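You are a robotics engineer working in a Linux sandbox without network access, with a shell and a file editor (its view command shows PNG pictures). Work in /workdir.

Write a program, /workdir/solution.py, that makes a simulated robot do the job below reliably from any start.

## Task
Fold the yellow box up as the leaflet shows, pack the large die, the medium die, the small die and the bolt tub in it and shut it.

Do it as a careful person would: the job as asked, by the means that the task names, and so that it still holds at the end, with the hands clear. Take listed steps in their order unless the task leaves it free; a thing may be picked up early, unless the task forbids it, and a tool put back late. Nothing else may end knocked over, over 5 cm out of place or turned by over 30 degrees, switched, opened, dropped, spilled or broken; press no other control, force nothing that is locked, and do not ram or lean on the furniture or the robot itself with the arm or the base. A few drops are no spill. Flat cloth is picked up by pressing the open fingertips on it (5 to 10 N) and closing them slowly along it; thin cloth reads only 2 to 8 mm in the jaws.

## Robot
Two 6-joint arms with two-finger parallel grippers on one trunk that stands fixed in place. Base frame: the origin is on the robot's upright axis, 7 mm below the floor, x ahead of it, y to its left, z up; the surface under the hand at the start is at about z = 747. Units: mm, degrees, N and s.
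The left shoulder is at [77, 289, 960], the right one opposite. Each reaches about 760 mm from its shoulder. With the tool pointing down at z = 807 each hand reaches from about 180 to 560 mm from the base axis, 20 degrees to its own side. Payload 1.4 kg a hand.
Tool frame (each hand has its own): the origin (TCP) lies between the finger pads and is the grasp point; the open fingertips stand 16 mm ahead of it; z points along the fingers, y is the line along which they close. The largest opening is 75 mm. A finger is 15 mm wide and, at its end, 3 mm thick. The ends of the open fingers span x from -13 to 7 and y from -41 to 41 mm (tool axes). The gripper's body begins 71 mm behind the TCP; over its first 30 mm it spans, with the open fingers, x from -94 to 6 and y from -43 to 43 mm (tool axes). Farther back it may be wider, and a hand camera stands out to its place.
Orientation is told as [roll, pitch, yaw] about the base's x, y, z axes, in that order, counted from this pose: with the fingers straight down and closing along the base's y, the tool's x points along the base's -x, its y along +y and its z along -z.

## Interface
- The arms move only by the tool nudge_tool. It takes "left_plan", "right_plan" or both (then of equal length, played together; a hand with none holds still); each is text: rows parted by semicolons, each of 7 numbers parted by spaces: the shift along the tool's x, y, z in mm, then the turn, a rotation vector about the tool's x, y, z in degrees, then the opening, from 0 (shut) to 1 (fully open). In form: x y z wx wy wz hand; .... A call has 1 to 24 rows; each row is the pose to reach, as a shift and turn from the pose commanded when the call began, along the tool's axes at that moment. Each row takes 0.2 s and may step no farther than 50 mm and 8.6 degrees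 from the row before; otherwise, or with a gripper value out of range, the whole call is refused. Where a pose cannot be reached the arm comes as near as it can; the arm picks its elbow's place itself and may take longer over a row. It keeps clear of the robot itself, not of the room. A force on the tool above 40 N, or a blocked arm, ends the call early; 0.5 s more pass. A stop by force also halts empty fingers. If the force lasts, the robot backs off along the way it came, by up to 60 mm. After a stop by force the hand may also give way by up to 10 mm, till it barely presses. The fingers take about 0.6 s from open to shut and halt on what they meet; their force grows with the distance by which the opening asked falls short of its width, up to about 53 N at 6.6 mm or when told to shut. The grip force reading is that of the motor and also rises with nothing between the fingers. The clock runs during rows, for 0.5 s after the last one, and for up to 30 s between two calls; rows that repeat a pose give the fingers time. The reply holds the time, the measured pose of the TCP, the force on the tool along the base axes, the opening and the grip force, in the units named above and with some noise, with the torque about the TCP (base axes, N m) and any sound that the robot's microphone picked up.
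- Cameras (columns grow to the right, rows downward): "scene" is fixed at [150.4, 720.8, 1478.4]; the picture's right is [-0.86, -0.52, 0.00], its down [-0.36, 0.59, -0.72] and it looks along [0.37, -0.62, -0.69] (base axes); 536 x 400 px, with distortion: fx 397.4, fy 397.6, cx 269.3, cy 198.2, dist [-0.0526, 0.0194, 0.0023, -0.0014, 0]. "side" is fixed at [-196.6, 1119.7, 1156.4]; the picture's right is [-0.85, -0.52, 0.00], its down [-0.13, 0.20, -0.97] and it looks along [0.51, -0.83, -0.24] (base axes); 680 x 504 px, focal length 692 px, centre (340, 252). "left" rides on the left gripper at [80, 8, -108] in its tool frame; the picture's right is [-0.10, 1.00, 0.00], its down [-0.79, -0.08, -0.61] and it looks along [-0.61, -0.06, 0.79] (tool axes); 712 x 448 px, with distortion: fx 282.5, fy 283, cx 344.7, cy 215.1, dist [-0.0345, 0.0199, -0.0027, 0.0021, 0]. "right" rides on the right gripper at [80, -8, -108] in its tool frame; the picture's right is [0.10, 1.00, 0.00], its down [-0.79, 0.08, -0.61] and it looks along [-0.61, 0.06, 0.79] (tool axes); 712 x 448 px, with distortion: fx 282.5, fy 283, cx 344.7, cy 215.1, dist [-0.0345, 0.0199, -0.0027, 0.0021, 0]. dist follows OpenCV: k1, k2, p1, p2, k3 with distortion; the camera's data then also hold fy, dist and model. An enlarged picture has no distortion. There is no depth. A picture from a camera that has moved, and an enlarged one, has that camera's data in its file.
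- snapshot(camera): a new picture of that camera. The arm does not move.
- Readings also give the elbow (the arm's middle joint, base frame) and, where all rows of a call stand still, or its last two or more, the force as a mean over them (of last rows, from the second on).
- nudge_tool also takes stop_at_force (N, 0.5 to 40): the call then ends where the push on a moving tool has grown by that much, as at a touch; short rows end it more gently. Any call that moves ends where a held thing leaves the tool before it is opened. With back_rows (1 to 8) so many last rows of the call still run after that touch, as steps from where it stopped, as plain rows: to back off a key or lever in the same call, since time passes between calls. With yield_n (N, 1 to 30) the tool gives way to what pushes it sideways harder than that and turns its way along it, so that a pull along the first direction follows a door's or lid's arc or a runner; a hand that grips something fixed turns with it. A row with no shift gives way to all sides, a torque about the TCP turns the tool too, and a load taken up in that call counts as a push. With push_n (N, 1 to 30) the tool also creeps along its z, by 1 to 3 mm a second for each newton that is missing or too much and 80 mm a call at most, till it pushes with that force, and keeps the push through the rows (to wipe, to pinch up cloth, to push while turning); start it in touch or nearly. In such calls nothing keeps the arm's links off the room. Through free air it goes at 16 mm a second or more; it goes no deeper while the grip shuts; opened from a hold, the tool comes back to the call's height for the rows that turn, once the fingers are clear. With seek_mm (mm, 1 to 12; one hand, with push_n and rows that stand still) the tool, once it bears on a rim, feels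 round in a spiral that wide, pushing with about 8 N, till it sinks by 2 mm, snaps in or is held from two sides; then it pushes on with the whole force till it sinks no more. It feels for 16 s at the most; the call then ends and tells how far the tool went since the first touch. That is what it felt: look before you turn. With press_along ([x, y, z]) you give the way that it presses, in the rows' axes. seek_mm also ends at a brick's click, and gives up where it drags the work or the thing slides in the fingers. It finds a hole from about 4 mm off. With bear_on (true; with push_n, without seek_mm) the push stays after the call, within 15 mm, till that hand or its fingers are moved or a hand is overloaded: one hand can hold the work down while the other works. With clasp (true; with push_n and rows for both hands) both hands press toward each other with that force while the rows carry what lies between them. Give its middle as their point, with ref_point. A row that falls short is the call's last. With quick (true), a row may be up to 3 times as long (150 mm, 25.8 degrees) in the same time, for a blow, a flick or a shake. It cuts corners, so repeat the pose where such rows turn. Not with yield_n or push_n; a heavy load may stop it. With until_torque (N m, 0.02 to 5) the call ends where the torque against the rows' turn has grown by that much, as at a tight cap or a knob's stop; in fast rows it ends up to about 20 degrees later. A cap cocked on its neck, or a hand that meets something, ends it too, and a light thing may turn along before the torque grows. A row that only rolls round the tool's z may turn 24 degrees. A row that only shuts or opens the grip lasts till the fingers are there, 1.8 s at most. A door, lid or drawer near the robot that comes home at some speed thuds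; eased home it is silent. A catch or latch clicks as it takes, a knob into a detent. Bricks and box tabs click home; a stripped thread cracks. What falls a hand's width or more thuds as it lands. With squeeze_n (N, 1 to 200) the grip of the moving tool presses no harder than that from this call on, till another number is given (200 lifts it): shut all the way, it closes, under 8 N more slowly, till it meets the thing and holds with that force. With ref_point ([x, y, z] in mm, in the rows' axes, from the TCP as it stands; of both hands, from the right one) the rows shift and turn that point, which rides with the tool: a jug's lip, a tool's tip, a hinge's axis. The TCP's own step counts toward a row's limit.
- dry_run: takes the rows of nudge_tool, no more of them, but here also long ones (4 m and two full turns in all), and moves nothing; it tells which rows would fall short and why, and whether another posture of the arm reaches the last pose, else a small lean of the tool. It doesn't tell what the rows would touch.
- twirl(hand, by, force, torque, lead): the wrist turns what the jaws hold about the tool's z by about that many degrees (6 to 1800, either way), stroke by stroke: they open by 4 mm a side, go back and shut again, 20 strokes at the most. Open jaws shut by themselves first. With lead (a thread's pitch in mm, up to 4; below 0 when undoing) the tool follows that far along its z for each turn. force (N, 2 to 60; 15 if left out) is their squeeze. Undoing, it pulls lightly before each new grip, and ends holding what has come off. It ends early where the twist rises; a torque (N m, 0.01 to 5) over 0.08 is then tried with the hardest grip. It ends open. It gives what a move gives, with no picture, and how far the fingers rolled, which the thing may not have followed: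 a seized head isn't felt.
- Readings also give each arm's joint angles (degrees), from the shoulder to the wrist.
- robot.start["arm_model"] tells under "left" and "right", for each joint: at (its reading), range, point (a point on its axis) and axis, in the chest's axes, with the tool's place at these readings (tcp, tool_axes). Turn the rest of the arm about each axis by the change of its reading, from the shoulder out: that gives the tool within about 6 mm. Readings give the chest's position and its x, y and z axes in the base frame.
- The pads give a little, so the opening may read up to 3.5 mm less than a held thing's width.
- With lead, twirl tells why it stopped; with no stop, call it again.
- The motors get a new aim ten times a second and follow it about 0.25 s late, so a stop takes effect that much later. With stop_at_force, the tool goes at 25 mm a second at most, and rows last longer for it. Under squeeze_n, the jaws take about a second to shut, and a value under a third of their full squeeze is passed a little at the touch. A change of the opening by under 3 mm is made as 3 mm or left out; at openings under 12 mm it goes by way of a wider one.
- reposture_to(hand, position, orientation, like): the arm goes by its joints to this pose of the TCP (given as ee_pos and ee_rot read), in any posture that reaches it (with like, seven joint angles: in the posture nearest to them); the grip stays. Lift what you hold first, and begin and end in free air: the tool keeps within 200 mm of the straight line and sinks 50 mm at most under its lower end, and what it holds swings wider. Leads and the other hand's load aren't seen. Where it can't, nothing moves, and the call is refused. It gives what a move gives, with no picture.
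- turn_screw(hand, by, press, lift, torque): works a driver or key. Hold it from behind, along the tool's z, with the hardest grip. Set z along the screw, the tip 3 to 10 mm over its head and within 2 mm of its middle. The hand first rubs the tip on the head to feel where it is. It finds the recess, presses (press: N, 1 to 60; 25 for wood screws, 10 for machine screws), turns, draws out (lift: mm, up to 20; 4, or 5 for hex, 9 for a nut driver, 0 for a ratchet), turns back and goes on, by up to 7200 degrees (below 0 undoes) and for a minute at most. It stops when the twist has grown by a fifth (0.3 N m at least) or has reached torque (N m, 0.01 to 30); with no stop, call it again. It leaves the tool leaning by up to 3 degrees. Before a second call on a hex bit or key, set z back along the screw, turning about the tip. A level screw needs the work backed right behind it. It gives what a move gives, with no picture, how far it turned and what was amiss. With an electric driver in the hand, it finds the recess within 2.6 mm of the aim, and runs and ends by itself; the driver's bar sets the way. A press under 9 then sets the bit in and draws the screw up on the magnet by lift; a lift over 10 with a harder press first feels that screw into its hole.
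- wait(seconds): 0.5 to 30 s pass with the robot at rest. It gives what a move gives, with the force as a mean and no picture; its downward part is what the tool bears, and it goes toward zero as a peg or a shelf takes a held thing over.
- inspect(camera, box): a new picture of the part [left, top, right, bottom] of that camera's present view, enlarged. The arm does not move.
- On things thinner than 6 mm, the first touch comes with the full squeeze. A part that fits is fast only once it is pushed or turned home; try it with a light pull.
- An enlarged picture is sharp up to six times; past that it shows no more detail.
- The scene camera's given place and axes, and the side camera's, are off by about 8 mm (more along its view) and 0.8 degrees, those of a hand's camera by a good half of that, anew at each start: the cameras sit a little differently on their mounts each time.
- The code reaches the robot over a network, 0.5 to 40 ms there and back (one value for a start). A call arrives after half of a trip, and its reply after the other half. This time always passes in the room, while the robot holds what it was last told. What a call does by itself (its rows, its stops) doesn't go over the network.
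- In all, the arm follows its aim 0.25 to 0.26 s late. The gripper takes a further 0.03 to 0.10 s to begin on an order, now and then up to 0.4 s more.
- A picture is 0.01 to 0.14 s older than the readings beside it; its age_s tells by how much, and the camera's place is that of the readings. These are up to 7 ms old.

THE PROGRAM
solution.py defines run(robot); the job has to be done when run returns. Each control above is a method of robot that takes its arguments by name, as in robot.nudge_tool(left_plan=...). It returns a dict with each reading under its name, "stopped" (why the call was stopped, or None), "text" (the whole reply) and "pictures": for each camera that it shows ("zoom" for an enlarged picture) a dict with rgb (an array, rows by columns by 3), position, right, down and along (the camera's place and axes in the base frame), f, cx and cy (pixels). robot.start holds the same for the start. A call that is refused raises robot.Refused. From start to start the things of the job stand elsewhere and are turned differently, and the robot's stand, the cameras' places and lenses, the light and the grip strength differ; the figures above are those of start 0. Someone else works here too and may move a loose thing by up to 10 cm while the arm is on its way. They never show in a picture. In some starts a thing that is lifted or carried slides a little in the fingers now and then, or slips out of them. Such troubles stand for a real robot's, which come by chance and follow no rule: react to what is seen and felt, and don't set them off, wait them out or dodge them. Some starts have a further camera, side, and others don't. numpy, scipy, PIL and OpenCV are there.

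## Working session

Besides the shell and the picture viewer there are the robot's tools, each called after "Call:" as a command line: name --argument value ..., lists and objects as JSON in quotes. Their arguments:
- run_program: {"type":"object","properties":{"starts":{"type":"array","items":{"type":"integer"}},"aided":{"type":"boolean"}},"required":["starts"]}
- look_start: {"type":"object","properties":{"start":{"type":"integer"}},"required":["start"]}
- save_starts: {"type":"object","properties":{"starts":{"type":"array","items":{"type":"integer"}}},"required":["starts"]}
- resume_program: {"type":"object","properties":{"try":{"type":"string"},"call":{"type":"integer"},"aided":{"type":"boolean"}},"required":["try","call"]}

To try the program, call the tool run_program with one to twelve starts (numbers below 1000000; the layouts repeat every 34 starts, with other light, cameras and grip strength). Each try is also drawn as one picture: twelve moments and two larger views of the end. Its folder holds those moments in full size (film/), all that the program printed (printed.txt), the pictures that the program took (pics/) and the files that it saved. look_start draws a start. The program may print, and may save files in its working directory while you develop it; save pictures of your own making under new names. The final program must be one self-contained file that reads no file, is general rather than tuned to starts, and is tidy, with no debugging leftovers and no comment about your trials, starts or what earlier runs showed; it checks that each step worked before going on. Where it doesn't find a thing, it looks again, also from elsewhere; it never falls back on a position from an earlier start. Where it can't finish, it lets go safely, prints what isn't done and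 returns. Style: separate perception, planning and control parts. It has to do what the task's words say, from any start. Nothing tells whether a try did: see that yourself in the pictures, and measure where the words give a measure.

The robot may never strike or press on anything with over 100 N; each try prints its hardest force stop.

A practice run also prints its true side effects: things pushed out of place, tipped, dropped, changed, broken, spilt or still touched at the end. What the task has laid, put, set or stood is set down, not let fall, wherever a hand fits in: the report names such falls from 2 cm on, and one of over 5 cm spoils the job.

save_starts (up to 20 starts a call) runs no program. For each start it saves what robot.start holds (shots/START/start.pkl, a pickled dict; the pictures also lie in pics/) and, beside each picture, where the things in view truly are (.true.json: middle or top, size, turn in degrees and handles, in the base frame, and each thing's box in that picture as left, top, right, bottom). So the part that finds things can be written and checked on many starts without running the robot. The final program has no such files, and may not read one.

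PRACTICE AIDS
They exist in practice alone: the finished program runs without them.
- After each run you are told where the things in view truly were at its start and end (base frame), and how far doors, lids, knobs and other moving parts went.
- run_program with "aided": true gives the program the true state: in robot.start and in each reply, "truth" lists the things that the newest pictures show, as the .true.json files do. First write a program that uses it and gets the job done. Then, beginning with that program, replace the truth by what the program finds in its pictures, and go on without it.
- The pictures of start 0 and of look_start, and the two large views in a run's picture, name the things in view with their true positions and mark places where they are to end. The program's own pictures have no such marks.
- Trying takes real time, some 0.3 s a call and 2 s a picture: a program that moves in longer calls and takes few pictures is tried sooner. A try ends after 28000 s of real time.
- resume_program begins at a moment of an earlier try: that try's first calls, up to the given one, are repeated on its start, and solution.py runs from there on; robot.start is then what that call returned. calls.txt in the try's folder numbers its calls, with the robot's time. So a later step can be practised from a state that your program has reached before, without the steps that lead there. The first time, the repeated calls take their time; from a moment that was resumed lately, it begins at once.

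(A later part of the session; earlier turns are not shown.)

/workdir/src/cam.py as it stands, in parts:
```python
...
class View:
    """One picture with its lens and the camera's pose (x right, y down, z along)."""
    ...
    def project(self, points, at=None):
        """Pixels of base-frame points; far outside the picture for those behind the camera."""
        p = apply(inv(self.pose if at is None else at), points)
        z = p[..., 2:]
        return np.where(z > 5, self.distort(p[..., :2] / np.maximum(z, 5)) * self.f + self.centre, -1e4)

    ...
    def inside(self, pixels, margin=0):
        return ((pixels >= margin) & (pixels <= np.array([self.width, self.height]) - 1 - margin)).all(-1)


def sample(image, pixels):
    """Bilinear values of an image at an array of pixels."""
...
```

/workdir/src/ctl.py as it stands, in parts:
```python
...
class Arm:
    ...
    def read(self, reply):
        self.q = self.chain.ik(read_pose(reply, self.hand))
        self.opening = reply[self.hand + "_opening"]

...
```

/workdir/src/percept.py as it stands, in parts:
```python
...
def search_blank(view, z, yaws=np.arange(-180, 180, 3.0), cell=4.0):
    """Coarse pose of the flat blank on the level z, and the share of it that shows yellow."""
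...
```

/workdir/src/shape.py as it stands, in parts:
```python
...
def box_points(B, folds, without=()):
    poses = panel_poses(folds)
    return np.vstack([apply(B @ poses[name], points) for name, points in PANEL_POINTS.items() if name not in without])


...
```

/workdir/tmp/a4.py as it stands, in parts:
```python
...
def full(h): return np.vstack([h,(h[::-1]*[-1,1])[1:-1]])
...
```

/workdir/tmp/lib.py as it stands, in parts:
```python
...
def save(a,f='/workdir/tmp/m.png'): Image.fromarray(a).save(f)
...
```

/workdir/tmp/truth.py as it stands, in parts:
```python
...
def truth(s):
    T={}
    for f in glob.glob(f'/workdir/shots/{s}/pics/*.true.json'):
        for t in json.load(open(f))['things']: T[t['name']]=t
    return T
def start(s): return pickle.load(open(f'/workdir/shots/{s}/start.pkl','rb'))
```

```bash
cd /workdir && for f in tmp/dev.py tmp/state.py tmp/build.py tmp/lib.py tmp/last.sh tmp/mont.py tmp/e3.py tmp/e16.py tmp/keep_close.py; do echo "#### $f"; cat $f; done
```

```text
#### tmp/dev.py
import pickle
np.set_printoptions(precision=1,suppress=True,linewidth=200)
class Rec:
    def __init__(s,robot): s.r=robot; s.n0=0; s.start=robot.start; s.Refused=robot.Refused; s.log=[('start',{},s.strip(robot.start))]
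    def strip(s,r):
        d={k:v for k,v in r.items() if k not in('pictures','text')}
        d['pictures']={c:{k:v for k,v in p.items() if k!='rgb'} for c,p in r.get('pictures',{}).items()}
        return d
    def __getattr__(s,n):
        f=getattr(s.r,n)
        def g(**k):
            s.log.append((n,k,{})); r=f(**k); s.log[-1]=(n,k,s.strip(r))
            for key in r:
                if key not in KNOWN and n not in('snapshot','inspect') and not key.startswith(('left_','right_')) and 'joints allow' not in key: print('  [%d]'%s.ncalls(),key,r[key])
            return r
        return g
    def ncalls(s): return s.n0+sum(1 for l in s.log if l[0] not in('note','start'))
    def note(s,**k): s.log.append(('note',k,None))
    def save(s): pickle.dump(s.log,open('log.pkl','wb')); pickle.dump(STATES,open('states.pkl','wb'))
KNOWN={'stops so far','stopped','text','t','chest position','chest axes','truth','pictures'}
#### tmp/state.py
import base64,zlib
def dump_state(rig,**k):
    pickle.dump(([dict(a.__dict__,chain=None) for a in rig.arms],k),open('state_%d.pkl'%rig.robot.ncalls(),'wb')); print('STATE at call',rig.robot.ncalls())
import copy
STATES={}; KEEP={}
_send=Rig.send
def _send2(self,*a,**k):
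    r=_send(self,*a,**k)
    if hasattr(self.robot,'ncalls'): STATES[self.robot.ncalls()]=copy.deepcopy(([dict(a.__dict__,chain=None) for a in self.arms],dict(KEEP)))
    return r
Rig.send=_send2
def load_state(R,blob):
    st0,(arms,k),n=pickle.loads(zlib.decompress(base64.b64decode(blob)))
    now=R.start; R.start=st0; R.n0=n
    for h in('left','right','scene'): st0['pictures'][h]['rgb']=np.zeros((4,4,3),np.uint8)
    rig=Rig(R)
    for a,d in zip(rig.arms,arms): d.pop('chain'); d.pop('lag'); a.__dict__.update(d)
    KEEP.update(k); rig.reply=now
    return rig,k
def tip_pose(B,p,R,tip=TIP):
    Rw=B[:3,:3]@R@TOOL_DOWN
    return pose(Rw,apply(B,p)-Rw@np.asarray(tip,float))
def tr(R,tag='',cam='scene',zoom=None):
    r=R.snapshot(camera=cam) if zoom is None else R.inspect(camera=cam,box=zoom)
    T={t['name'].replace('yellow box ',''):t for t in r.get('truth',[])}
    b=T.get('yellow box',{})
    print(tag,'#%d'%R.ncalls(),b.get('centre'),b.get('yaw'),b.get('tilt'),{''.join(w[0] for w in n.split()):t['now'] for n,t in T.items() if 'now' in t and abs(t['now'])>0.5})
    return T
def shot(R,B,tag,cam='side',at=(0,0,30),size=200):
    v=View(R.start['pictures'][cam]) if 'rgb' in R.start['pictures'][cam] else View(dict(R.start['pictures'][cam],rgb=np.zeros((4,4,3),np.uint8)))
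    p=apply(B,at); u=v.project(p); w=size*v.f[0]/np.linalg.norm(p-v.pose[:3,3])
    return tr(R,tag,cam,[int(u[0]-w),int(u[1]-w*.75),int(u[0]+w),int(u[1]+w*.75)])
def where(rig,B,tag=''):
    print(tag,*['%s tip %s dev %s op %.0f'%(a.hand[0],apply(inv(B)@a.pose,TIP).round(1),(apply(inv(B)@a.pose,TIP)-apply(inv(B)@a.aim,TIP)).round(1),a.opening) for a in rig.arms])
HINGE={'left side':(-86.5,0),'right side':(86.5,0),'front wall':(0,-71.5),'back wall':(0,71.5)}
def true_box(T):
    b=T['yellow box']; c=np.array(b['centre'],float); yaw=b['yaw']
    a=[(np.array(HINGE[n]),np.array(T[n]['pivot'][:2])-c[:2]) for n in HINGE if n in T]
    if len(a)>1:
        A=np.array([x[0] for x in a]); P=np.array([x[1] for x in a]); A=np.vstack([A,[0,0]]); P=np.vstack([P,[0,0]])
        Am,Pm=A.mean(0),P.mean(0); H=(A-Am).T@(P-Pm); y2=np.degrees(np.arctan2(H[0,1]-H[1,0],H[0,0]+H[1,1]))
        yaw=np.clip(y2,yaw-.5,yaw+.5) if abs(y2-yaw)<5 else yaw
        c[:2]+=Pm-rot('z',yaw)[:2,:2]@Am
    return level_pose(c[0],c[1],c[2]-1.5,yaw)
#### tmp/build.py
"""build.py exp.py [run call]: concatenates src + dev + experiment, embedding a saved state."""
import sys,pickle,base64,zlib,glob,os
os.chdir('/workdir')
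parts=open('src/ORDER').read().split()
s=''.join(open(f'src/{p}.py').read()+'\n\n' for p in parts)+open('tmp/dev.py').read()+open('tmp/state.py').read()
if len(sys.argv)>2:
    d=glob.glob(f'runs/{sys.argv[2]}_*')[0]; n=int(sys.argv[3]); seed=d.split('start')[-1].split('_')[0]
    st=[pickle.load(open(f,'rb'))[0][2] for f in sorted(glob.glob(f'runs/*_start{seed}/log.pkl')+glob.glob(f'runs/*_start{seed}_*/log.pkl'))]
    st=[x for x in st if x.get('t')==0][0]
    if os.path.exists(f'{d}/state_{n}.pkl'): S=pickle.load(open(f'{d}/state_{n}.pkl','rb'))
    else:
        A=pickle.load(open(f'{d}/states.pkl','rb')); S=A[max(k for k in A if k<=n)]
    s+='BLOB=%r\n'%base64.b64encode(zlib.compress(pickle.dumps((st,S,n))))
import re
e=re.sub(r"^exec_(\w+)$",lambda m:open("tmp/"+m.group(1)+".py").read(),open("tmp/"+sys.argv[1]).read(),flags=re.M)
open("solution.py","w").write(s+e)
compile(open('solution.py').read(),'s','exec')
#### tmp/lib.py
import json,pickle,glob,os,sys
from PIL import Image
for _f in open('/workdir/src/ORDER').read().split():
    if os.path.exists(f'/workdir/src/{_f}.py'): exec(open(f'/workdir/src/{_f}.py').read())
sys.path.insert(0,'/workdir/tmp')
from truth import truth,start
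from mont import mont
np.set_printoptions(precision=1,suppress=True,linewidth=200)
def loadpic(f):
    d=json.load(open(f[:-4]+'.json')); d['rgb']=np.array(Image.open(f).convert('RGB')); return d
def loadview(f): return View(loadpic(f))
def save(a,f='/workdir/tmp/m.png'): Image.fromarray(a).save(f)
exec(open('/workdir/tmp/state.py').read())
class Fake:
    def __init__(s,st): s.start=st
def offline(run,n):
    d=glob.glob(f'/workdir/runs/{run}_*')[0]; seed=int(d.split('start')[-1].split('_')[0])
    rig=Rig(Fake(start(seed%34))); arms,k=pickle.load(open(f'{d}/state_{n}.pkl','rb'))
    for a,dd in zip(rig.arms,arms): dd.pop('chain'); a.__dict__.update(dd)
    return rig,k
def clr(rig,TL,TR,ol=75,orr=0):
    ql,ml=rig.left.solve(TL); qr,mr=rig.right.solve(TR)
    return round(clearance(arm_balls(rig.left,ql,ol),arm_balls(rig.right,qr,orr))),round(ml),round(mr)
def offline(run,n):
    d=glob.glob(f'/workdir/runs/{run}_*')[0]; seed=int(d.split('start')[-1].split('_')[0])
    rig=Rig(Fake(start(seed%34)))
    if os.path.exists(f'{d}/state_{n}.pkl'): arms,k=pickle.load(open(f'{d}/state_{n}.pkl','rb'))
    else:
        A=pickle.load(open(f'{d}/states.pkl','rb')); arms,k=A[max(j for j in A if j<=n)]
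    for a,dd in zip(rig.arms,arms): dd.pop('chain'); a.__dict__.update(dd)
    return rig,k
exec(open('/workdir/tmp/f1.py').read())
#### tmp/last.sh
#!/bin/bash
# montage of the zoom pictures of the newest run: last.sh cols width [sed range]
cd /workdir/runs/$(ls /workdir/runs | sort -n | tail -1)
python3 -c "from PIL import Image;Image.new(\"L\",(8,8)).save(\"/workdir/tmp/m.png\")"; python3 /workdir/tmp/mont.py 2>/dev/null $1 $2 $(ls pics/*zoom.png | tail -n $3)
#### tmp/mont.py
import sys
from PIL import Image, ImageDraw
import os
def mont(files,out,cols=2,w=None):
    ims=[Image.open(f).convert('RGB') for f in files]
    if w: ims=[i.resize((w,int(i.height*w/i.width)),Image.LANCZOS) for i in ims]
    W=max(i.width for i in ims); H=max(i.height for i in ims)
    rows=(len(ims)+cols-1)//cols
    M=Image.new('RGB',(W*cols,H*rows))
    for k,i in enumerate(ims):
        ImageDraw.Draw(i).text((3,3),os.path.basename(files[k]),fill=(255,0,255))
        M.paste(i,((k%cols)*W,(k//cols)*H))
    M.save(out)
if __name__=='__main__':
    mont(sys.argv[3:],'/workdir/tmp/m.png',int(sys.argv[1]),int(sys.argv[2]) or None)
#### tmp/e3.py
def run(robot):
    R=Rec(robot)
    try:
        rig=Rig(R); L,Rr=rig.arms
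        v=View(robot.start['pictures']['scene']); B,sc=search_blank(v,741)
        B=B@pose(p=(0,0,-3))
        for a in rig.arms: rig.anchor(a)
        S=[]
        def sight(a):
            v=rig.look(a); cam,n,H=fit_camera_to_blank(v,inv(B)@v.pose)
            if n>150: S.append((a,a.q.copy(),cam))
        for a,views in ((L,[(-40,0,90,0,10,0),(-60,30,70,-40,0,15),(20,20,80,-70,0,0),(30,-20,70,-70,-15,-15),(-60,-40,70,30,0,-15),(-50,0,130,0,-20,0)]),
                        (Rr,[(-60,-30,70,40,0,15),(-40,-40,70,0,-5,5),(0,-60,70,70,-10,0),(30,-60,70,70,-15,-15),(-60,-60,70,-10,0,15),(-50,-40,130,0,-20,0)])):
            for k,(x,y,z,yaw,p,r) in enumerate(views):
                try: rig.go({a:tip_pose(B,(x,y,z),rot('z',yaw)@rot('y',p)@rot('x',r))},160)
                except Unreachable as e: print(e); continue
                if k==0: calibrate_mount(rig,a)
                sight(a)
                B,res=calibrate_arms(S,B)
            rig.go({a:tip_pose(B,(-30,220 if a is L else -200,150),np.eye(3))},160)
        print(len(res),np.abs(res*[1.5,1.5,1.5,.35,.35,.35]).max(0)); print(B[:3,3],yaw_of(B),L.offset,Rr.offset)
        T=tr(R)
        dump_state(rig,B=B,M=B@inv(true_box(T)))
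    finally: R.save()
#### tmp/e16.py
exec_f1
def run(robot):
    rig,L,a=begin(robot)
    try:
        B,F=see('start'); f=-1
        H,point,P,show=roll_front(a,f,-8)
        def zoom(t):
            pic(None,(0,-63,35),70,'scene'); print(t,st(a,H),[KEEP['F'][n] for n in('front','top','inner','near_side','far_side')])
        rig.go({a:up(a,70)})
        C=lambda z,fz=0,x=-6:Step(hand_at(H,(x,z),0,f),0,force=(0,0,-fz))
        rig.go({a:[C(70),C(60)]},40); rig.settle(a); zoom('above')
        for fz in (5,12,20,30):
            rig.go({a:[C(52,fz)]},20); zoom(fz)
        rig.go({a:[C(52),C(70)]},40); zoom('off')
        X.R.wait(seconds=10); zoom('wait')
    finally: X.R.save()
#### tmp/keep_close.py
exec_f1
def pack(a,name,D,h,at):
    rig=X.rig; B=KEEP['B']
    for again in range(3):
        p=apply(KEEP['M'],ITEMS[name]); p[2]=B[2,3]+11; g=apply(B,(*at,14))
        paths=poses_of(ATTITUDES[:,None],np.array([p,p+[0,0,90],g+[0,0,90],g]))
        k,c=choose(a,paths,D+14,TILTS/20+10*abs(ATTITUDES[:,2,1]),raised(),balls_now(other_of(a))); T=paths[k]
        travel(a,T[0],D+24,100); rig.go({a:pose(p=(0,0,35))@T[0]},120); rig.settle(a,tolerance=2); see(None,'right'); old=ITEMS[name]
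        ITEMS.update({n:X.T[n]['centre'] for n in ITEMS if n in X.T})
        if np.linalg.norm(np.array(old)-ITEMS[name])<3: break
    rig.go({a:T[0]},50); rig.set_grip({a:0},squeeze_n=20)
    rig.go({a:[T[1],T[2],pose(p=(0,0,50))@T[3]]},120); rig.settle(a,tolerance=2); rig.go({a:[T[3],Step(T[3],force=(0,0,-3))]},40)
    rig.go({a:[Step(T[3],D+12)]*3+[T[2]]},80,squeeze_n=200)
ITEMS={'large die':(606,-165,748),'medium die':(403,-212,746),'small die':(490,-215,745),'bolt tub':(366,-135,747)}
def chain(b,l,s,phi=0,r=None):
    p=48.1*un(b)[0]+s*un(b+l)[0]
    return p-1.5*un(b+l)[1] if r is None else p+r*un(b+l+phi)[0]-1.5*un(b+l+phi)[1]
def run(robot):
    rig,a,Rr=begin(robot)
    try:
        B,F=see('start'); HIDE.update(n for n in F if n not in('flap','lid','back')); f=1
        H=hinge_frame(B,'back',0); Hf=hinge_frame(B,'front',0)
        def P(p,lean=-40,force=(0,0)): return Step(hand_at(H,p,lean,f,(0,-2,16)),0,force=H[:3,:3]@[force[0],0,force[1]])
        C=lambda y,z,push=0:Step(hand_at(Hf,(-y-71.5,z-1.5),-40,-1),0,force=B[:3,1]*push)
        rig.go({a:[P((-110,200),-30),P((-40,240),-40),P((70,220),-40),P((85,70),-40)]},100)
        rig.go({a:[P(chain(b,42,25)) for b in(46,60,75,92)]},50); pic('90 '+st(a),(0,0,40),150,'side')
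        rig.go({a:[P(chain(90,l,s),-35) for l,s in((50,35),(58,55),(64,80),(66,95))]},50); rig.settle(a,tolerance=2); pic('66 '+st(a),(0,0,40),150,'side')
        print('clear',clearance(arm_balls(Rr,Rr.angles(C(-48,72).T),0),balls_now(a)))
        travel(Rr,C(-100,96).T,0,96); rig.settle(Rr,tolerance=2)
        rig.go({Rr:[C(-78,86),C(-64,77,1.5),C(-50,73,2)]},30); pic('tucked '+st(Rr),(0,0,40),150,'side')
        rig.go({a:P(chain(90,80,95),-35,(0,-1)),Rr:C(-58,58,2)},20); pic('down '+st(a),(0,0,40),150,'side')
        rig.go({Rr:[C(-80,65),C(-130,100)]},50)
        rig.go({a:[P(chain(90,90,100),-35,(0,-2)),P(chain(90,92,100),-35,(0,-8))]},30); pic('92 '+st(a),(0,0,40),150,'side')
        rig.go({a:[P(chain(90,l,100),-35) for l in(90,70,50,20)]},50); pic('off '+st(a),(0,0,40),150,'side')
        X.R.wait(seconds=30); pic('later',(0,0,40),150,'side')
    finally: X.R.save()
```

```bash
cd /workdir && for r in 065 066 070 073 074; do echo "#### $r"; awk '/^def run\(robot\)/{p=1} p' runs/${r}_*/solution.py; echo "-- printed"; cat runs/${r}_*/printed.txt | cut -c1-220 | head -30; done
```

```text
#### 065
def run(robot):
    rig,L,a=begin(robot)
    try:
        B,F=see('start'); f=-1
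        lift_edge(a,'top',53.1,0,-1,goal=100)
        F=KEEP['F']; a0,b0=F['front'],F['top']+F['inner']
        if b0<15: return
        H,point,P,show=roll_front(a,f,-8); r=35; ln=-40
        p=point(a0,b0,r+4)
        rig.go({a:[up(a,30),P(p+[25,60],ln,0),P(p+[22,0],ln,0)]},80); rig.settle(a,tolerance=2); show('ready')
        rig.go({a:[P(p,ln,0),P(point(25,45,r),ln,0,(-2,1)),P(point(48,50,r),ln,30,(-2,0))]},50); show('48/50')
        rig.go({a:[P(point(70,55,r),-30,65,(-2,-1))]},50); show('70/55')
        rig.go({a:[P(point(80,80,r),-15,65,(-2,-4))]},40); show('80/80')
        rig.go({a:[P(point(84,105,r),0,60,(-1,-9))]},40); show('84/105')
        rig.go({a:[P(point(86,130,r),3,50,(0,-12))]},40); show('86/130')
    finally: X.R.save()
-- printed
start #202 box 388 102 yaw 12.0 tilt 0 nfe=80 nbe=4 ns=80 fs=83 fbe=76 ffe=84
  lifted r tip [-54.2 -16.1  44.4] dev [-10.6 -16.1 -11.9] op 72.2 ff 0 F [ 3.8 -9.3  0.3] #209 box 388 102 yaw 12.0 tilt 0 top=22 front=2 nfe=80 nbe=4 ns=80 fs=83 fbe=76 ffe=84
  done #211 box 388 102 yaw 12.0 tilt 0 top=22 front=2 nfe=80 nbe=4 ns=80 fs=83 fbe=76 ffe=84
ready r tip [113.7  -1.3  15. ] dev [-0.2 -1.3 -1.3] op 0.0 ff 43 F [0.4 1.5 2.2] #213 box 388 102 yaw 12.0 tilt 0 top=22 front=2 nfe=80 nbe=4 ns=80 fs=83 fbe=76 ffe=84
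48/50 r tip [47.7 -0.5 60.9] dev [ 4.6 -0.5 -5.9] op 30.3 ff 0 F [ 3.  -0.3 -1.8] #215 box 388 102 yaw 12.0 tilt 0 inner=11 top=58 front=31 nfe=80 nbe=4 ns=80 fs=83 fbe=76 ffe=84
70/55 r tip [26.1 -2.7 60.7] dev [ 0.3 -2.7 -4. ] op 65.1 ff 0 F [ 3.9 -6.5  1.7] #217 box 388 102 yaw 12.0 tilt 0 inner=9 top=57 front=62 nfe=82 nbe=4 ns=79 fs=83 fbe=76 ffe=84
80/80 r tip [ 0.4 -2.1 56.4] dev [-4.5 -2.  -1.6] op 65.1 ff 0 F [ 5.2 -6.3  3.6] #219 box 388 102 yaw 12.0 tilt 0 inner=10 top=64 front=82 nfe=95 nbe=4 ns=80 fs=83 fbe=76 ffe=90
84/105 r tip [-3.9 -0.9 40.9] dev [-0.2 -0.9 -7.6] op 59.2 ff 0 F [ 5.5 -6.7  7.9] #221 box 388 101 yaw 12.0 tilt 0 inner=19 top=90 front=82 nfe=92 nbe=4 ns=90 fs=90 fbe=76 ffe=89
86/130 r tip [-1.9 -8.2  3.3] dev [  4.   -8.2 -30. ] op 50.3 ff 0 F [ 3.2 -5.   4.6] #223 box 388 101 yaw 12.0 tilt 0 inner=56 top=97 front=88 nfe=90 nbe=4 ns=90 fs=90 fbe=76 ffe=90
#### 066
def run(robot):
    rig,L,a=begin(robot)
    try:
        B,F=see('start'); f=-1
        H,point,P,show=roll_front(a,f,-8); show('s')
        C=lambda w,z=10,**k:Step(hand_at(H,(-3.4,z),0,f),w,**k)
        rig.go({a:[C(50),C(35),C(25),C(16)]},30); show('16')
        rig.go({a:[C(8),C(0),C(0)]},30); show('0'); print(rig.reply['text'][-300:])
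        rig.go({a:[C(20),C(30),C(30,70)]},60); show('off')
    finally: X.R.save()
-- printed
start #223 box 388 101 yaw 12.0 tilt 0 inner=56 top=97 front=88 nfe=90 nbe=4 ns=90 fs=90 fbe=76 ffe=90
Traceback (most recent call last):
  File "solution.py", line 1016, in run
    H,point,P,show=roll_front(a,f,-8); show('s')
                                       ~~~~^^^^^
  File "solution.py", line 975, in <lambda>
    show=lambda t:pic(t+' '+st(a,H),at=(0,-70,30),size=120)
                            ~~^^^^^
  File "solution.py", line 815, in st
    T=inv(H)@a.pose; A=inv(H)@a.aim; r=X.rig.reply
                                       ^^^^^^^^^^^
AttributeError: 'Rig' object has no attribute 'reply'
#### 070
def run(robot):
    rig,L,a=begin(robot)
    try:
        B,F=see('start'); f=-1
        H,point,P,show=roll_front(a,f,-8)
        C=lambda w,z=10,lean=0,x=-3.4,**k:Step(hand_at(H,(x,z),lean,f),w,**k)
        for n in (8,11,14,18,23,30,40,25,18,12):
            rig.go({a:[C(0)]*5},30,squeeze_n=n); B,F=see(); print(n,a.opening,rig.reply['right_finger_force'],F['front'],F['top'],F['inner'])
            if F['top']>85 and F['inner']>85: break
        rig.go({a:[C(20),C(30),C(30,65)]},60,squeeze_n=200); show('off')
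    finally: X.R.save()
-- printed
start #226 box 388 101 yaw 12.0 tilt 0 inner=92 top=77 front=89 nfe=90 nbe=4 ns=90 fs=90 fbe=76 ffe=90
8 17.8 9.9 88.8 76.5 92.8
11 17.4 9.2 88.9 76.2 93.2
14 17.4 9.3 88.9 76.0 93.6
18 8.9 35.9 90.0 70.6 109.5
23 8.5 34.5 90.0 70.6 109.5
30 8.5 35.0 90.0 70.6 109.5
40 8.5 41.4 90.0 70.7 109.5
25 8.5 40.9 90.0 70.7 109.5
18 8.5 41.2 90.0 70.7 109.5
12 8.5 41.0 90.0 70.7 109.5
off r tip [-1.6 -4.7 58.9] dev [ 1.8 -4.7 -6.1] op 30.3 ff 0 F [ 0.7 -0.7 -3. ] #248 box 388 101 yaw 12.2 tilt 0 inner=108 top=70 front=90 nfe=90 nbe=4 ns=90 fs=90 fbe=76 ffe=90
#### 073
def run(robot):
    rig,L,a=begin(robot)
    try:
        B,F=see('start'); f=-1
        H,point,P,show=roll_front(a,f,-8)
        def C(w,phi=90,d=10,**k):
            u,n=un(phi); return Step(hand_at(H,d*u+3.4*n,phi-90,f),w,**k)
        def zoom(t):
            pic(None,(-55,-63,25),60,'scene'); print(t,a.opening,rig.reply['right_finger_force'],'lean %.0f'%lean_of(a,H),[KEEP['F'][n] for n in('front','top','inner','near_side','far_side','near_front_ear','far_front_ear')])
        rig.go({a:[C(0,70)]*2},30); zoom('out'); print(rig.reply['text'])
        for w in (9,11,13):
            rig.go({a:[C(w,70)]*3},30); zoom(w)
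        rig.go({a:[C(0,70)]*4},30); zoom('shut')
        for phi in (80,88,94,100):
            rig.go({a:[C(0,phi)]*2},30); zoom(phi)
        print(rig.reply['text'][-300:])
        for w in (9,13,30):
            rig.go({a:[C(w,90)]*3},30); zoom(w)
        X.R.wait(seconds=10); zoom('wait')
    finally: X.R.save()
-- printed
start #228 box 388 101 yaw 12.0 tilt 0 inner=110 top=70 front=90 nfe=90 nbe=4 ns=90 fs=90 fbe=76 ffe=90
out 16.3 56.1 lean -14 [89.4, 60.1, 111.3, 90.2, 89.9, 89.6, 89.5]
t: 356.0
left_ee_pos: [381.7, 162.5, 745.9]
left_ee_rot: [-14.6, -39.6, -67.1]
left_wrist_force: [0.7, 1.9, 25.1]
left_torque: [-0.03, 0.06, 0.06]
left_opening: 0.0
left_finger_force: 39.0
left_joint angles: [9.8, 36.2, 0.0, 120.9, 13.7, 49.0, -59.1]
left_elbow: [233.0, 269.9, 1173.1]
right_ee_pos: [396.6, 45.1, 759.2]
right_ee_rot: [18.5, -5.3, 14.1]
right_wrist_force: [3.0, 13.6, 0.5]
right_torque: [-2.69, -0.61, -0.3]
right_opening: 16.3
right_finger_force: 56.1
right_joint angles: [38.5, 56.8, 0.0, 73.2, 37.4, 75.4, 25.2]
right_elbow: [248.0, -150.0, 1103.9]
right joints allow a turn about the tool's z of: [90.0, -140.0]
chest position: [-0.3, 0.2, 960.0]
chest axes: [[1.0, 0.0, 0.0004], [0.0, 1.0, -0.0002], [-0.0004, 0.0002, 1.0]]
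9 16.6 56.1 lean -14 [89.4, 59.9, 111.4, 90.2, 89.9, 89.6, 89.5]
11 17.4 38.4 lean -15 [89.4, 58.9, 111.4, 90.2, 89.9, 89.6, 89.5]
13 17.8 35.8 lean -16 [89.4, 58.3, 111.5, 90.2, 89.9, 89.6, 89.5]
shut 17.8 56.0 lean -16 [89.3, 58.6, 111.4, 90.2, 89.9, 89.6, 89.5]
80 10.7 37.5 lean -7 [89.7, 69.7, 108.8, 90.2, 89.9, 89.6, 89.5]
88 8.5 55.7 lean -0 [90.0, 73.4, 106.9, 90.2, 89.9, 89.6, 89.5]
94 8.5 56.0 lean 4 [90.4, 74.8, 105.5, 90.2, 89.9, 89.9, 89.5]
100 10.7 56.0 lean 10 [90.6, 74.7, 105.6, 89.7, 89.4, 90.0, 89.5]
#### 074
def run(robot):
    rig,L,a=begin(robot)
    try:
        B,F=see('start'); f=-1
        H,point,P,show=roll_front(a,f,-8)
        def zoom(t):
            pic(None,(0,-63,35),70,'scene'); print(t,st(a,H),[KEEP['F'][n] for n in('front','top','inner','near_side','far_side')])
        rig.go({a:up(a,70)})
        C=lambda z,fz=0,x=-6:Step(hand_at(H,(x,z),0,f),0,force=(0,0,-fz))
        rig.go({a:[C(70),C(60)]},40); rig.settle(a); zoom('above')
        for fz in (5,12,20,30):
            rig.go({a:[C(52,fz)]},20); zoom(fz)
        rig.go({a:[C(52),C(70)]},40); zoom('off')
        X.R.wait(seconds=10); zoom('wait')
    finally: X.R.save()
-- printed
start #255 box 389 99 yaw 12.2 tilt 0 inner=105 top=74 front=90 nfe=90 nbe=4 ns=89 fs=89 fbe=76 ffe=90
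above r tip [-5.8 -1.7 59.9] dev [ 0.2 -1.7 -0.1] op 0.0 ff 43 F [-4.3  7.9  0.2] [89.7, 73.8, 105.1, 89.4, 89.1]
  [263] heard click, click
5 r tip [-4.4 -4.6 49. ] dev [ 1.6 -4.5 -3. ] op 0.0 ff 43 F [-3.7  4.6  9.9] [89.5, 80.7, 98.3, 89.4, 89.1]
12 r tip [-3.8 -4.7 46.8] dev [ 2.2 -4.7 -5.2] op 0.0 ff 44 F [-1.3  0.6 13.4] [89.5, 80.7, 98.3, 89.4, 89.1]
20 r tip [-4.3 -6.  44.3] dev [ 1.7 -6.  -7.7] op 0.0 ff 43 F [ 0.8 -2.5 22.4] [89.4, 82.1, 97.0, 89.4, 89.1]
30 r tip [ -3.1 -10.   36. ] dev [  2.9 -10.  -16. ] op 0.0 ff 43 F [-2.2  1.3 29.7] [89.4, 89.0, 90.1, 89.4, 89.1]
off r tip [-2.8 -2.8 65.8] dev [ 3.2 -2.8 -4.2] op 0.0 ff 43 F [ 0.3  0.  -2.3] [89.4, 89.3, 89.9, 89.4, 89.2]
wait r tip [-2.8 -2.8 65.8] dev [ 3.2 -2.8 -4.2] op 0.0 ff 43 F [ 0.3  0.  -2.3] [89.4, 89.3, 89.9, 89.4, 89.2]
```

View /workdir/start0/pics/000_scene.png

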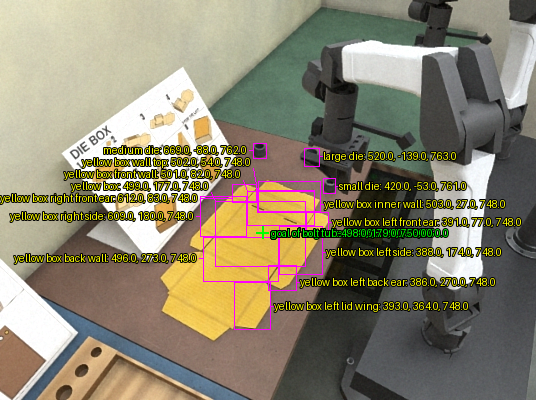

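```bash
cd /workdir && cat tmp/c2.py tmp/truth.py; python3 - <<'E'
exec(open('tmp/lib.py').read())
for s in range(34):
    T=truth(s)
    b=T['yellow box']
    st=start(s)
    print(s,b['centre'],b['yaw'],'side' in st['pictures'],np.round(st['pictures']['scene']['position']).astype(int),[ (T[n]['centre'][:2] if n in T else None) for n in('large die','medium die','small die','bolt tub')])
print(list(T))
E
```

```text
from lib import *
ims=[]
for s in range(34):
    st=start(s); T=truth(s); z=T['yellow box']['foot_top_z'][0]; v=View(st['pictures']['scene'])
    xs=np.arange(900,50,-3.6); ys=np.arange(720,-360,-3.6)
    g=np.stack([*np.meshgrid(xs,ys,indexing='ij'),np.full((len(xs),len(ys)),z)],-1); p=v.project(g); im=(sample(v.rgb,p)*v.inside(p)[...,None]).astype(np.uint8)
    uv=lambda x,y:(int((720-y)/3.6),int((900-x)/3.6))
    for y in(300,-300): cv2.circle(im,uv(60,y),int(530/3.6),(255,0,0),1)
    cv2.putText(im,'%d'%s,(3,18),0,.6,(0,255,255),2); ims.append(im)
ims+=[ims[0]*0]*2
save(np.vstack([np.hstack(ims[i:i+6]) for i in range(0,36,6)]))
import json,glob,numpy as np,pickle
def truth(s):
    T={}
    for f in glob.glob(f'/workdir/shots/{s}/pics/*.true.json'):
        for t in json.load(open(f))['things']: T[t['name']]=t
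    return T
def start(s): return pickle.load(open(f'/workdir/shots/{s}/start.pkl','rb'))
0 [499.0, 177.0, 748.0] 2.0 True [ 150  721 1478] [[520.0, -139.0], [669.0, -88.0], [420.0, -53.0], [431.0, -197.0]]
1 [525.0, 206.0, 739.0] 23.0 True [ 196 -525 1669] [[564.0, -11.0], [386.0, -36.0], [451.0, -69.0], [378.0, 120.0]]
2 [434.0, 75.0, 737.0] -38.0 True [ 645  581 1523] [[303.0, -249.0], [459.0, -245.0], [369.0, -311.0], [288.0, -319.0]]
3 [302.0, 69.0, 733.0] 28.0 True [ 909  -91 1477] [[486.0, -206.0], [428.0, -128.0], [556.0, 46.0], [567.0, -61.0]]
4 [429.0, 81.0, 745.0] 18.0 True [-202 1205 1919] [[612.0, -105.0], [350.0, -98.0], [351.0, -180.0], [507.0, -184.0]]
5 [435.0, 94.0, 736.0] -28.0 True [ 247  675 1517] [[593.0, -89.0], [335.0, -105.0], [478.0, -168.0], [626.0, -168.0]]
6 [364.0, 117.0, 736.0] 26.0 True [ 975 -324 1835] [[669.0, 3.0], [488.0, -173.0], [444.0, -103.0], [593.0, -31.0]]
7 [483.0, 167.0, 750.0] 19.0 True [  22  764 1343] [[570.0, -85.0], [538.0, -234.0], [447.0, -81.0], [356.0, -157.0]]
8 [466.0, 101.0, 732.0] 26.0 True [ 463  720 1475] [[678.0, -170.0], [441.0, -220.0], [528.0, -248.0], [569.0, -174.0]]
9 [479.0, 133.0, 732.0] -6.0 True [ 566 1097 1534] [[534.0, -87.0], [631.0, -113.0], [438.0, -178.0], [515.0, -175.0]]
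10 [433.0, 79.0, 733.0] 8.0 True [  68 1065 1482] [[606.0, -165.0], [403.0, -212.0], [490.0, -215.0], [366.0, -135.0]]
11 [326.0, 104.0, 744.0] 50.0 True [  709 -1253  1759] [[511.0, -81.0], [616.0, -60.0], [412.0, -118.0], [475.0, -171.0]]
12 [395.0, 254.0, 741.0] -3.0 True [  64  795 1537] [[540.0, -135.0], [334.0, 40.0], [411.0, -119.0], [296.0, -226.0]]
13 [417.0, 155.0, 733.0] 13.0 True [ 131  783 1366] [[668.0, -132.0], [345.0, -42.0], [493.0, -58.0], [525.0, -204.0]]
14 [509.0, 215.0, 741.0] 10.0 True [  63  773 1319] [[585.0, -47.0], [713.0, -37.0], [416.0, -11.0], [679.0, -103.0]]
15 [523.0, 274.0, 744.0] 31.0 True [ 206 -512 1671] [[581.0, -31.0], [512.0, 8.0], [642.0, 41.0], [646.0, -70.0]]
16 [480.0, 136.0, 743.0] 22.0 True [ 177  720 1469] [[538.0, -173.0], [655.0, -109.0], [435.0, -94.0], [553.0, -85.0]]
17 [513.0, 164.0, 743.0] 16.0 True [  60  610 1543] [[590.0, -175.0], [452.0, -169.0], [339.0, -41.0], [511.0, -126.0]]
18 [355.0, 149.0, 736.0] 47.0 True [  626 -1192  1903] [[649.0, 32.0], [337.0, -116.0], [467.0, -157.0], [489.0, -19.0]]
19 [346.0, 90.0, 741.0] -26.0 True [ 214  760 1415] [[528.0, -75.0], [586.0, -178.0], [285.0, -173.0], [363.0, -146.0]]
20 [357.0, 158.0, 735.0] -16.0 True [ 138  728 1497] [[363.0, -123.0], [338.0, -231.0], [283.0, -161.0], [446.0, -291.0]]
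21 [431.0, 101.0, 747.0] 10.0 True [-108 1020 1497] [[468.0, -178.0], [274.0, -77.0], [359.0, -219.0], [445.0, -95.0]]
22 [458.0, 153.0, 739.0] 13.0 True [ 117  799 1387] [[408.0, -153.0], [317.0, -71.0], [611.0, -111.0], [477.0, -81.0]]
23 [523.0, 184.0, 741.0] 23.0 True [ 342 -744 1563] [[446.0, -78.0], [485.0, -177.0], [677.0, -119.0], [595.0, -96.0]]
24 [337.0, 169.0, 749.0] 23.0 True [  31  671 1509] [[322.0, -176.0], [511.0, -146.0], [408.0, -184.0], [356.0, -98.0]]
25 [492.0, 70.0, 750.0] 10.0 True [ 226 1033 1571] [[449.0, -259.0], [536.0, -254.0], [406.0, -174.0], [363.0, -244.0]]
26 [409.0, 171.0, 751.0] 5.0 True [ -11  679 1501] [[427.0, -46.0], [373.0, -154.0], [546.0, -152.0], [293.0, -68.0]]
27 [471.0, 241.0, 739.0] 13.0 True [  -4 1080 1625] [[434.0, -25.0], [684.0, 61.0], [568.0, -58.0], [651.0, -70.0]]
28 [526.0, 179.0, 741.0] 41.0 True [ 262  850 1328] [[613.0, -53.0], [535.0, -61.0], [538.0, -178.0], [649.0, -158.0]]
29 [470.0, 217.0, 732.0] 8.0 True [  44  798 1381] [[312.0, -146.0], [346.0, -18.0], [434.0, -77.0], [436.0, -159.0]]
30 [488.0, 130.0, 736.0] -17.0 True [ 392  580 1568] [[714.0, -158.0], [484.0, -130.0], [469.0, -244.0], [647.0, -46.0]]
31 [331.0, 141.0, 737.0] 0.0 True [-175 1037 1482] [[454.0, -107.0], [328.0, -73.0], [530.0, -96.0], [391.0, -125.0]]
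32 [395.0, 213.0, 732.0] 32.0 True [ 545 -757 1424] [[408.0, -162.0], [481.0, -99.0], [470.0, -27.0], [330.0, -64.0]]
33 [465.0, 175.0, 750.0] 29.0 True [  69  729 1441] [[482.0, -115.0], [595.0, -84.0], [489.0, -199.0], [406.0, -93.0]]
['yellow box', 'large die', 'yellow box inside', 'medium die', 'small die', 'bolt tub', 'yellow box left side', 'yellow box left back ear', 'yellow box left front ear', 'yellow box left lid wing', 'yellow box back wall', 'yellow box front wall', 'yellow box wall top', 'yellow box lid', 'yellow box inner wall', 'yellow box lid flap']
```

```bash
cd /workdir/tmp && python3 c2.py
```

```text
(no output)
```

View /workdir/tmp/m.png

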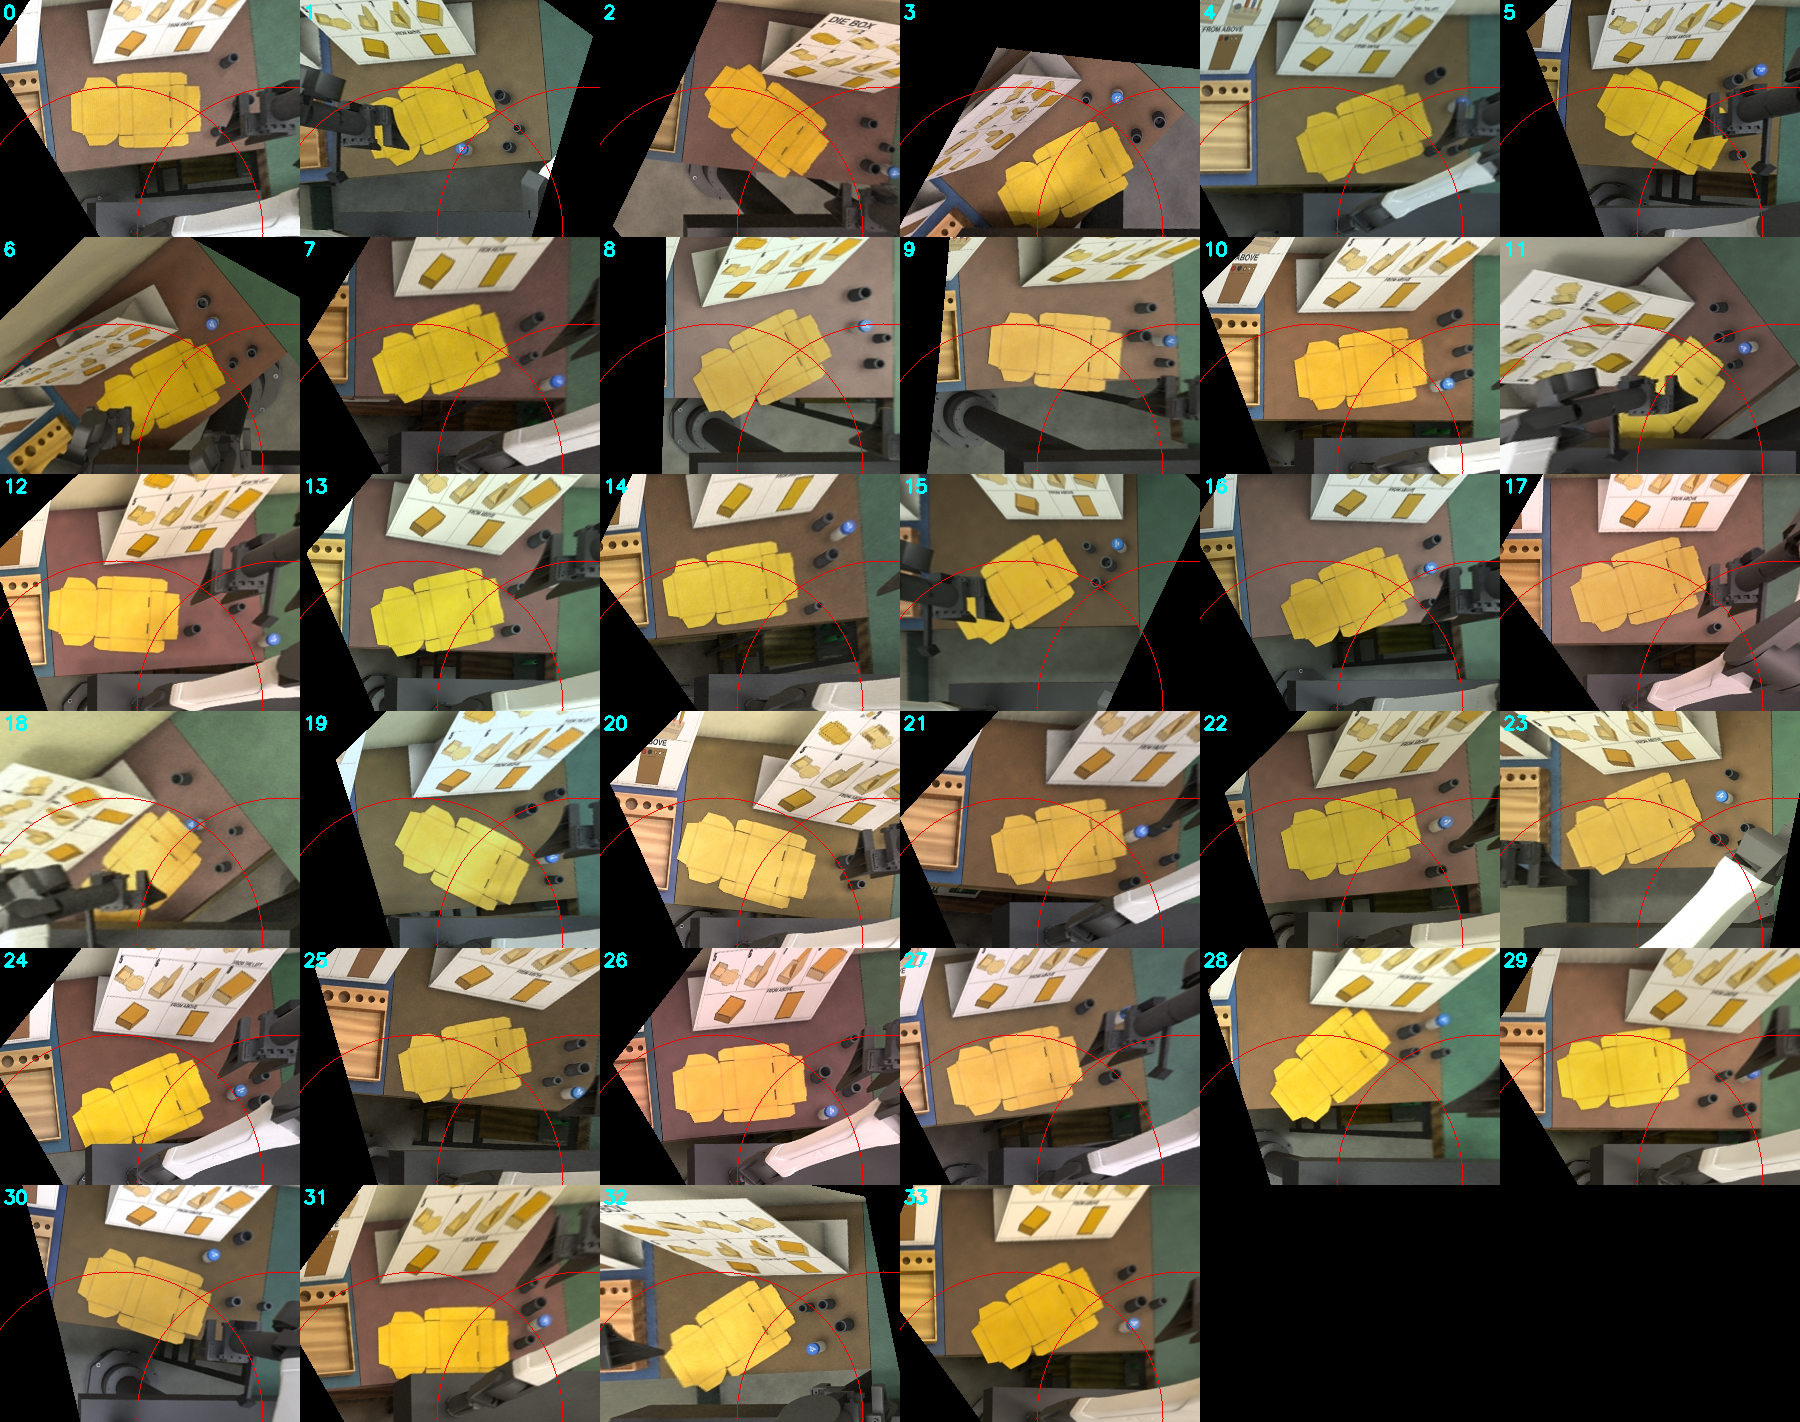

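```bash
cd /workdir/tmp && cat > c3.py <<'E'
from lib import *
ims=[]
for s in range(34):
    st=start(s); T=truth(s); b=T['yellow box']; z=b['foot_top_z'][0]; v=View(st['pictures']['scene'])
    B,_=search_blank(v,z,np.arange(-6,7,2.)+b['yaw'])
    C=5.
    xs=np.arange(900,50,-C); ys=np.arange(720,-480,-C)
    g=np.stack([*np.meshgrid(xs,ys,indexing='ij'),np.full((len(xs),len(ys)),z)],-1); p=v.project(g)
    im=sample(cv2.GaussianBlur(v.rgb.astype(np.float32),(0,0),1.0),p); ins=v.inside(p)
    d=cKDTree(box_points(B,{})[:,:2]).query(g[...,:2])[0]
    L=np.log(im+6); f=np.stack([L[...,0]-L[...,1],L[...,1]-L[...,2],L.mean(-1)],-1)
    ring=(d>12)&(d<60)&ins; m=np.median(f[ring],0)
    e=np.sqrt((((f-m)/[.035,.045,.25])**2).sum(-1))
    o=(im*ins[...,None]).astype(np.uint8); o[(e<2.5)&ins]=(0,160,255); o[(e>=2.5)&(e<3.5)&ins]=(255,0,255)
    cv2.putText(o,'%d'%s,(3,18),0,.6,(255,0,0),2); ims.append(o)
ims+=[ims[0]*0]
save(np.vstack([np.hstack(ims[i:i+7]) for i in range(0,35,7)]))
E
python3 c3.py; python3 -c "
import json;d=json.load(open('/workdir/shots/3/pics/'+[f for f in __import__('os').listdir('/workdir/shots/3/pics') if 'scene.true' in f][0]));print(d.keys());print([t['name'] for t in d['things']])"
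```

```text
dict_keys(['time_s', 'things'])
['yellow box', 'large die', 'yellow box inside', 'medium die', 'small die', 'bolt tub', 'yellow box back wall', 'yellow box right side', 'yellow box right back ear', 'yellow box front wall', 'yellow box left side', 'yellow box left back ear', 'yellow box lid', 'yellow box right front ear', 'yellow box wall top', 'yellow box right lid wing']
```

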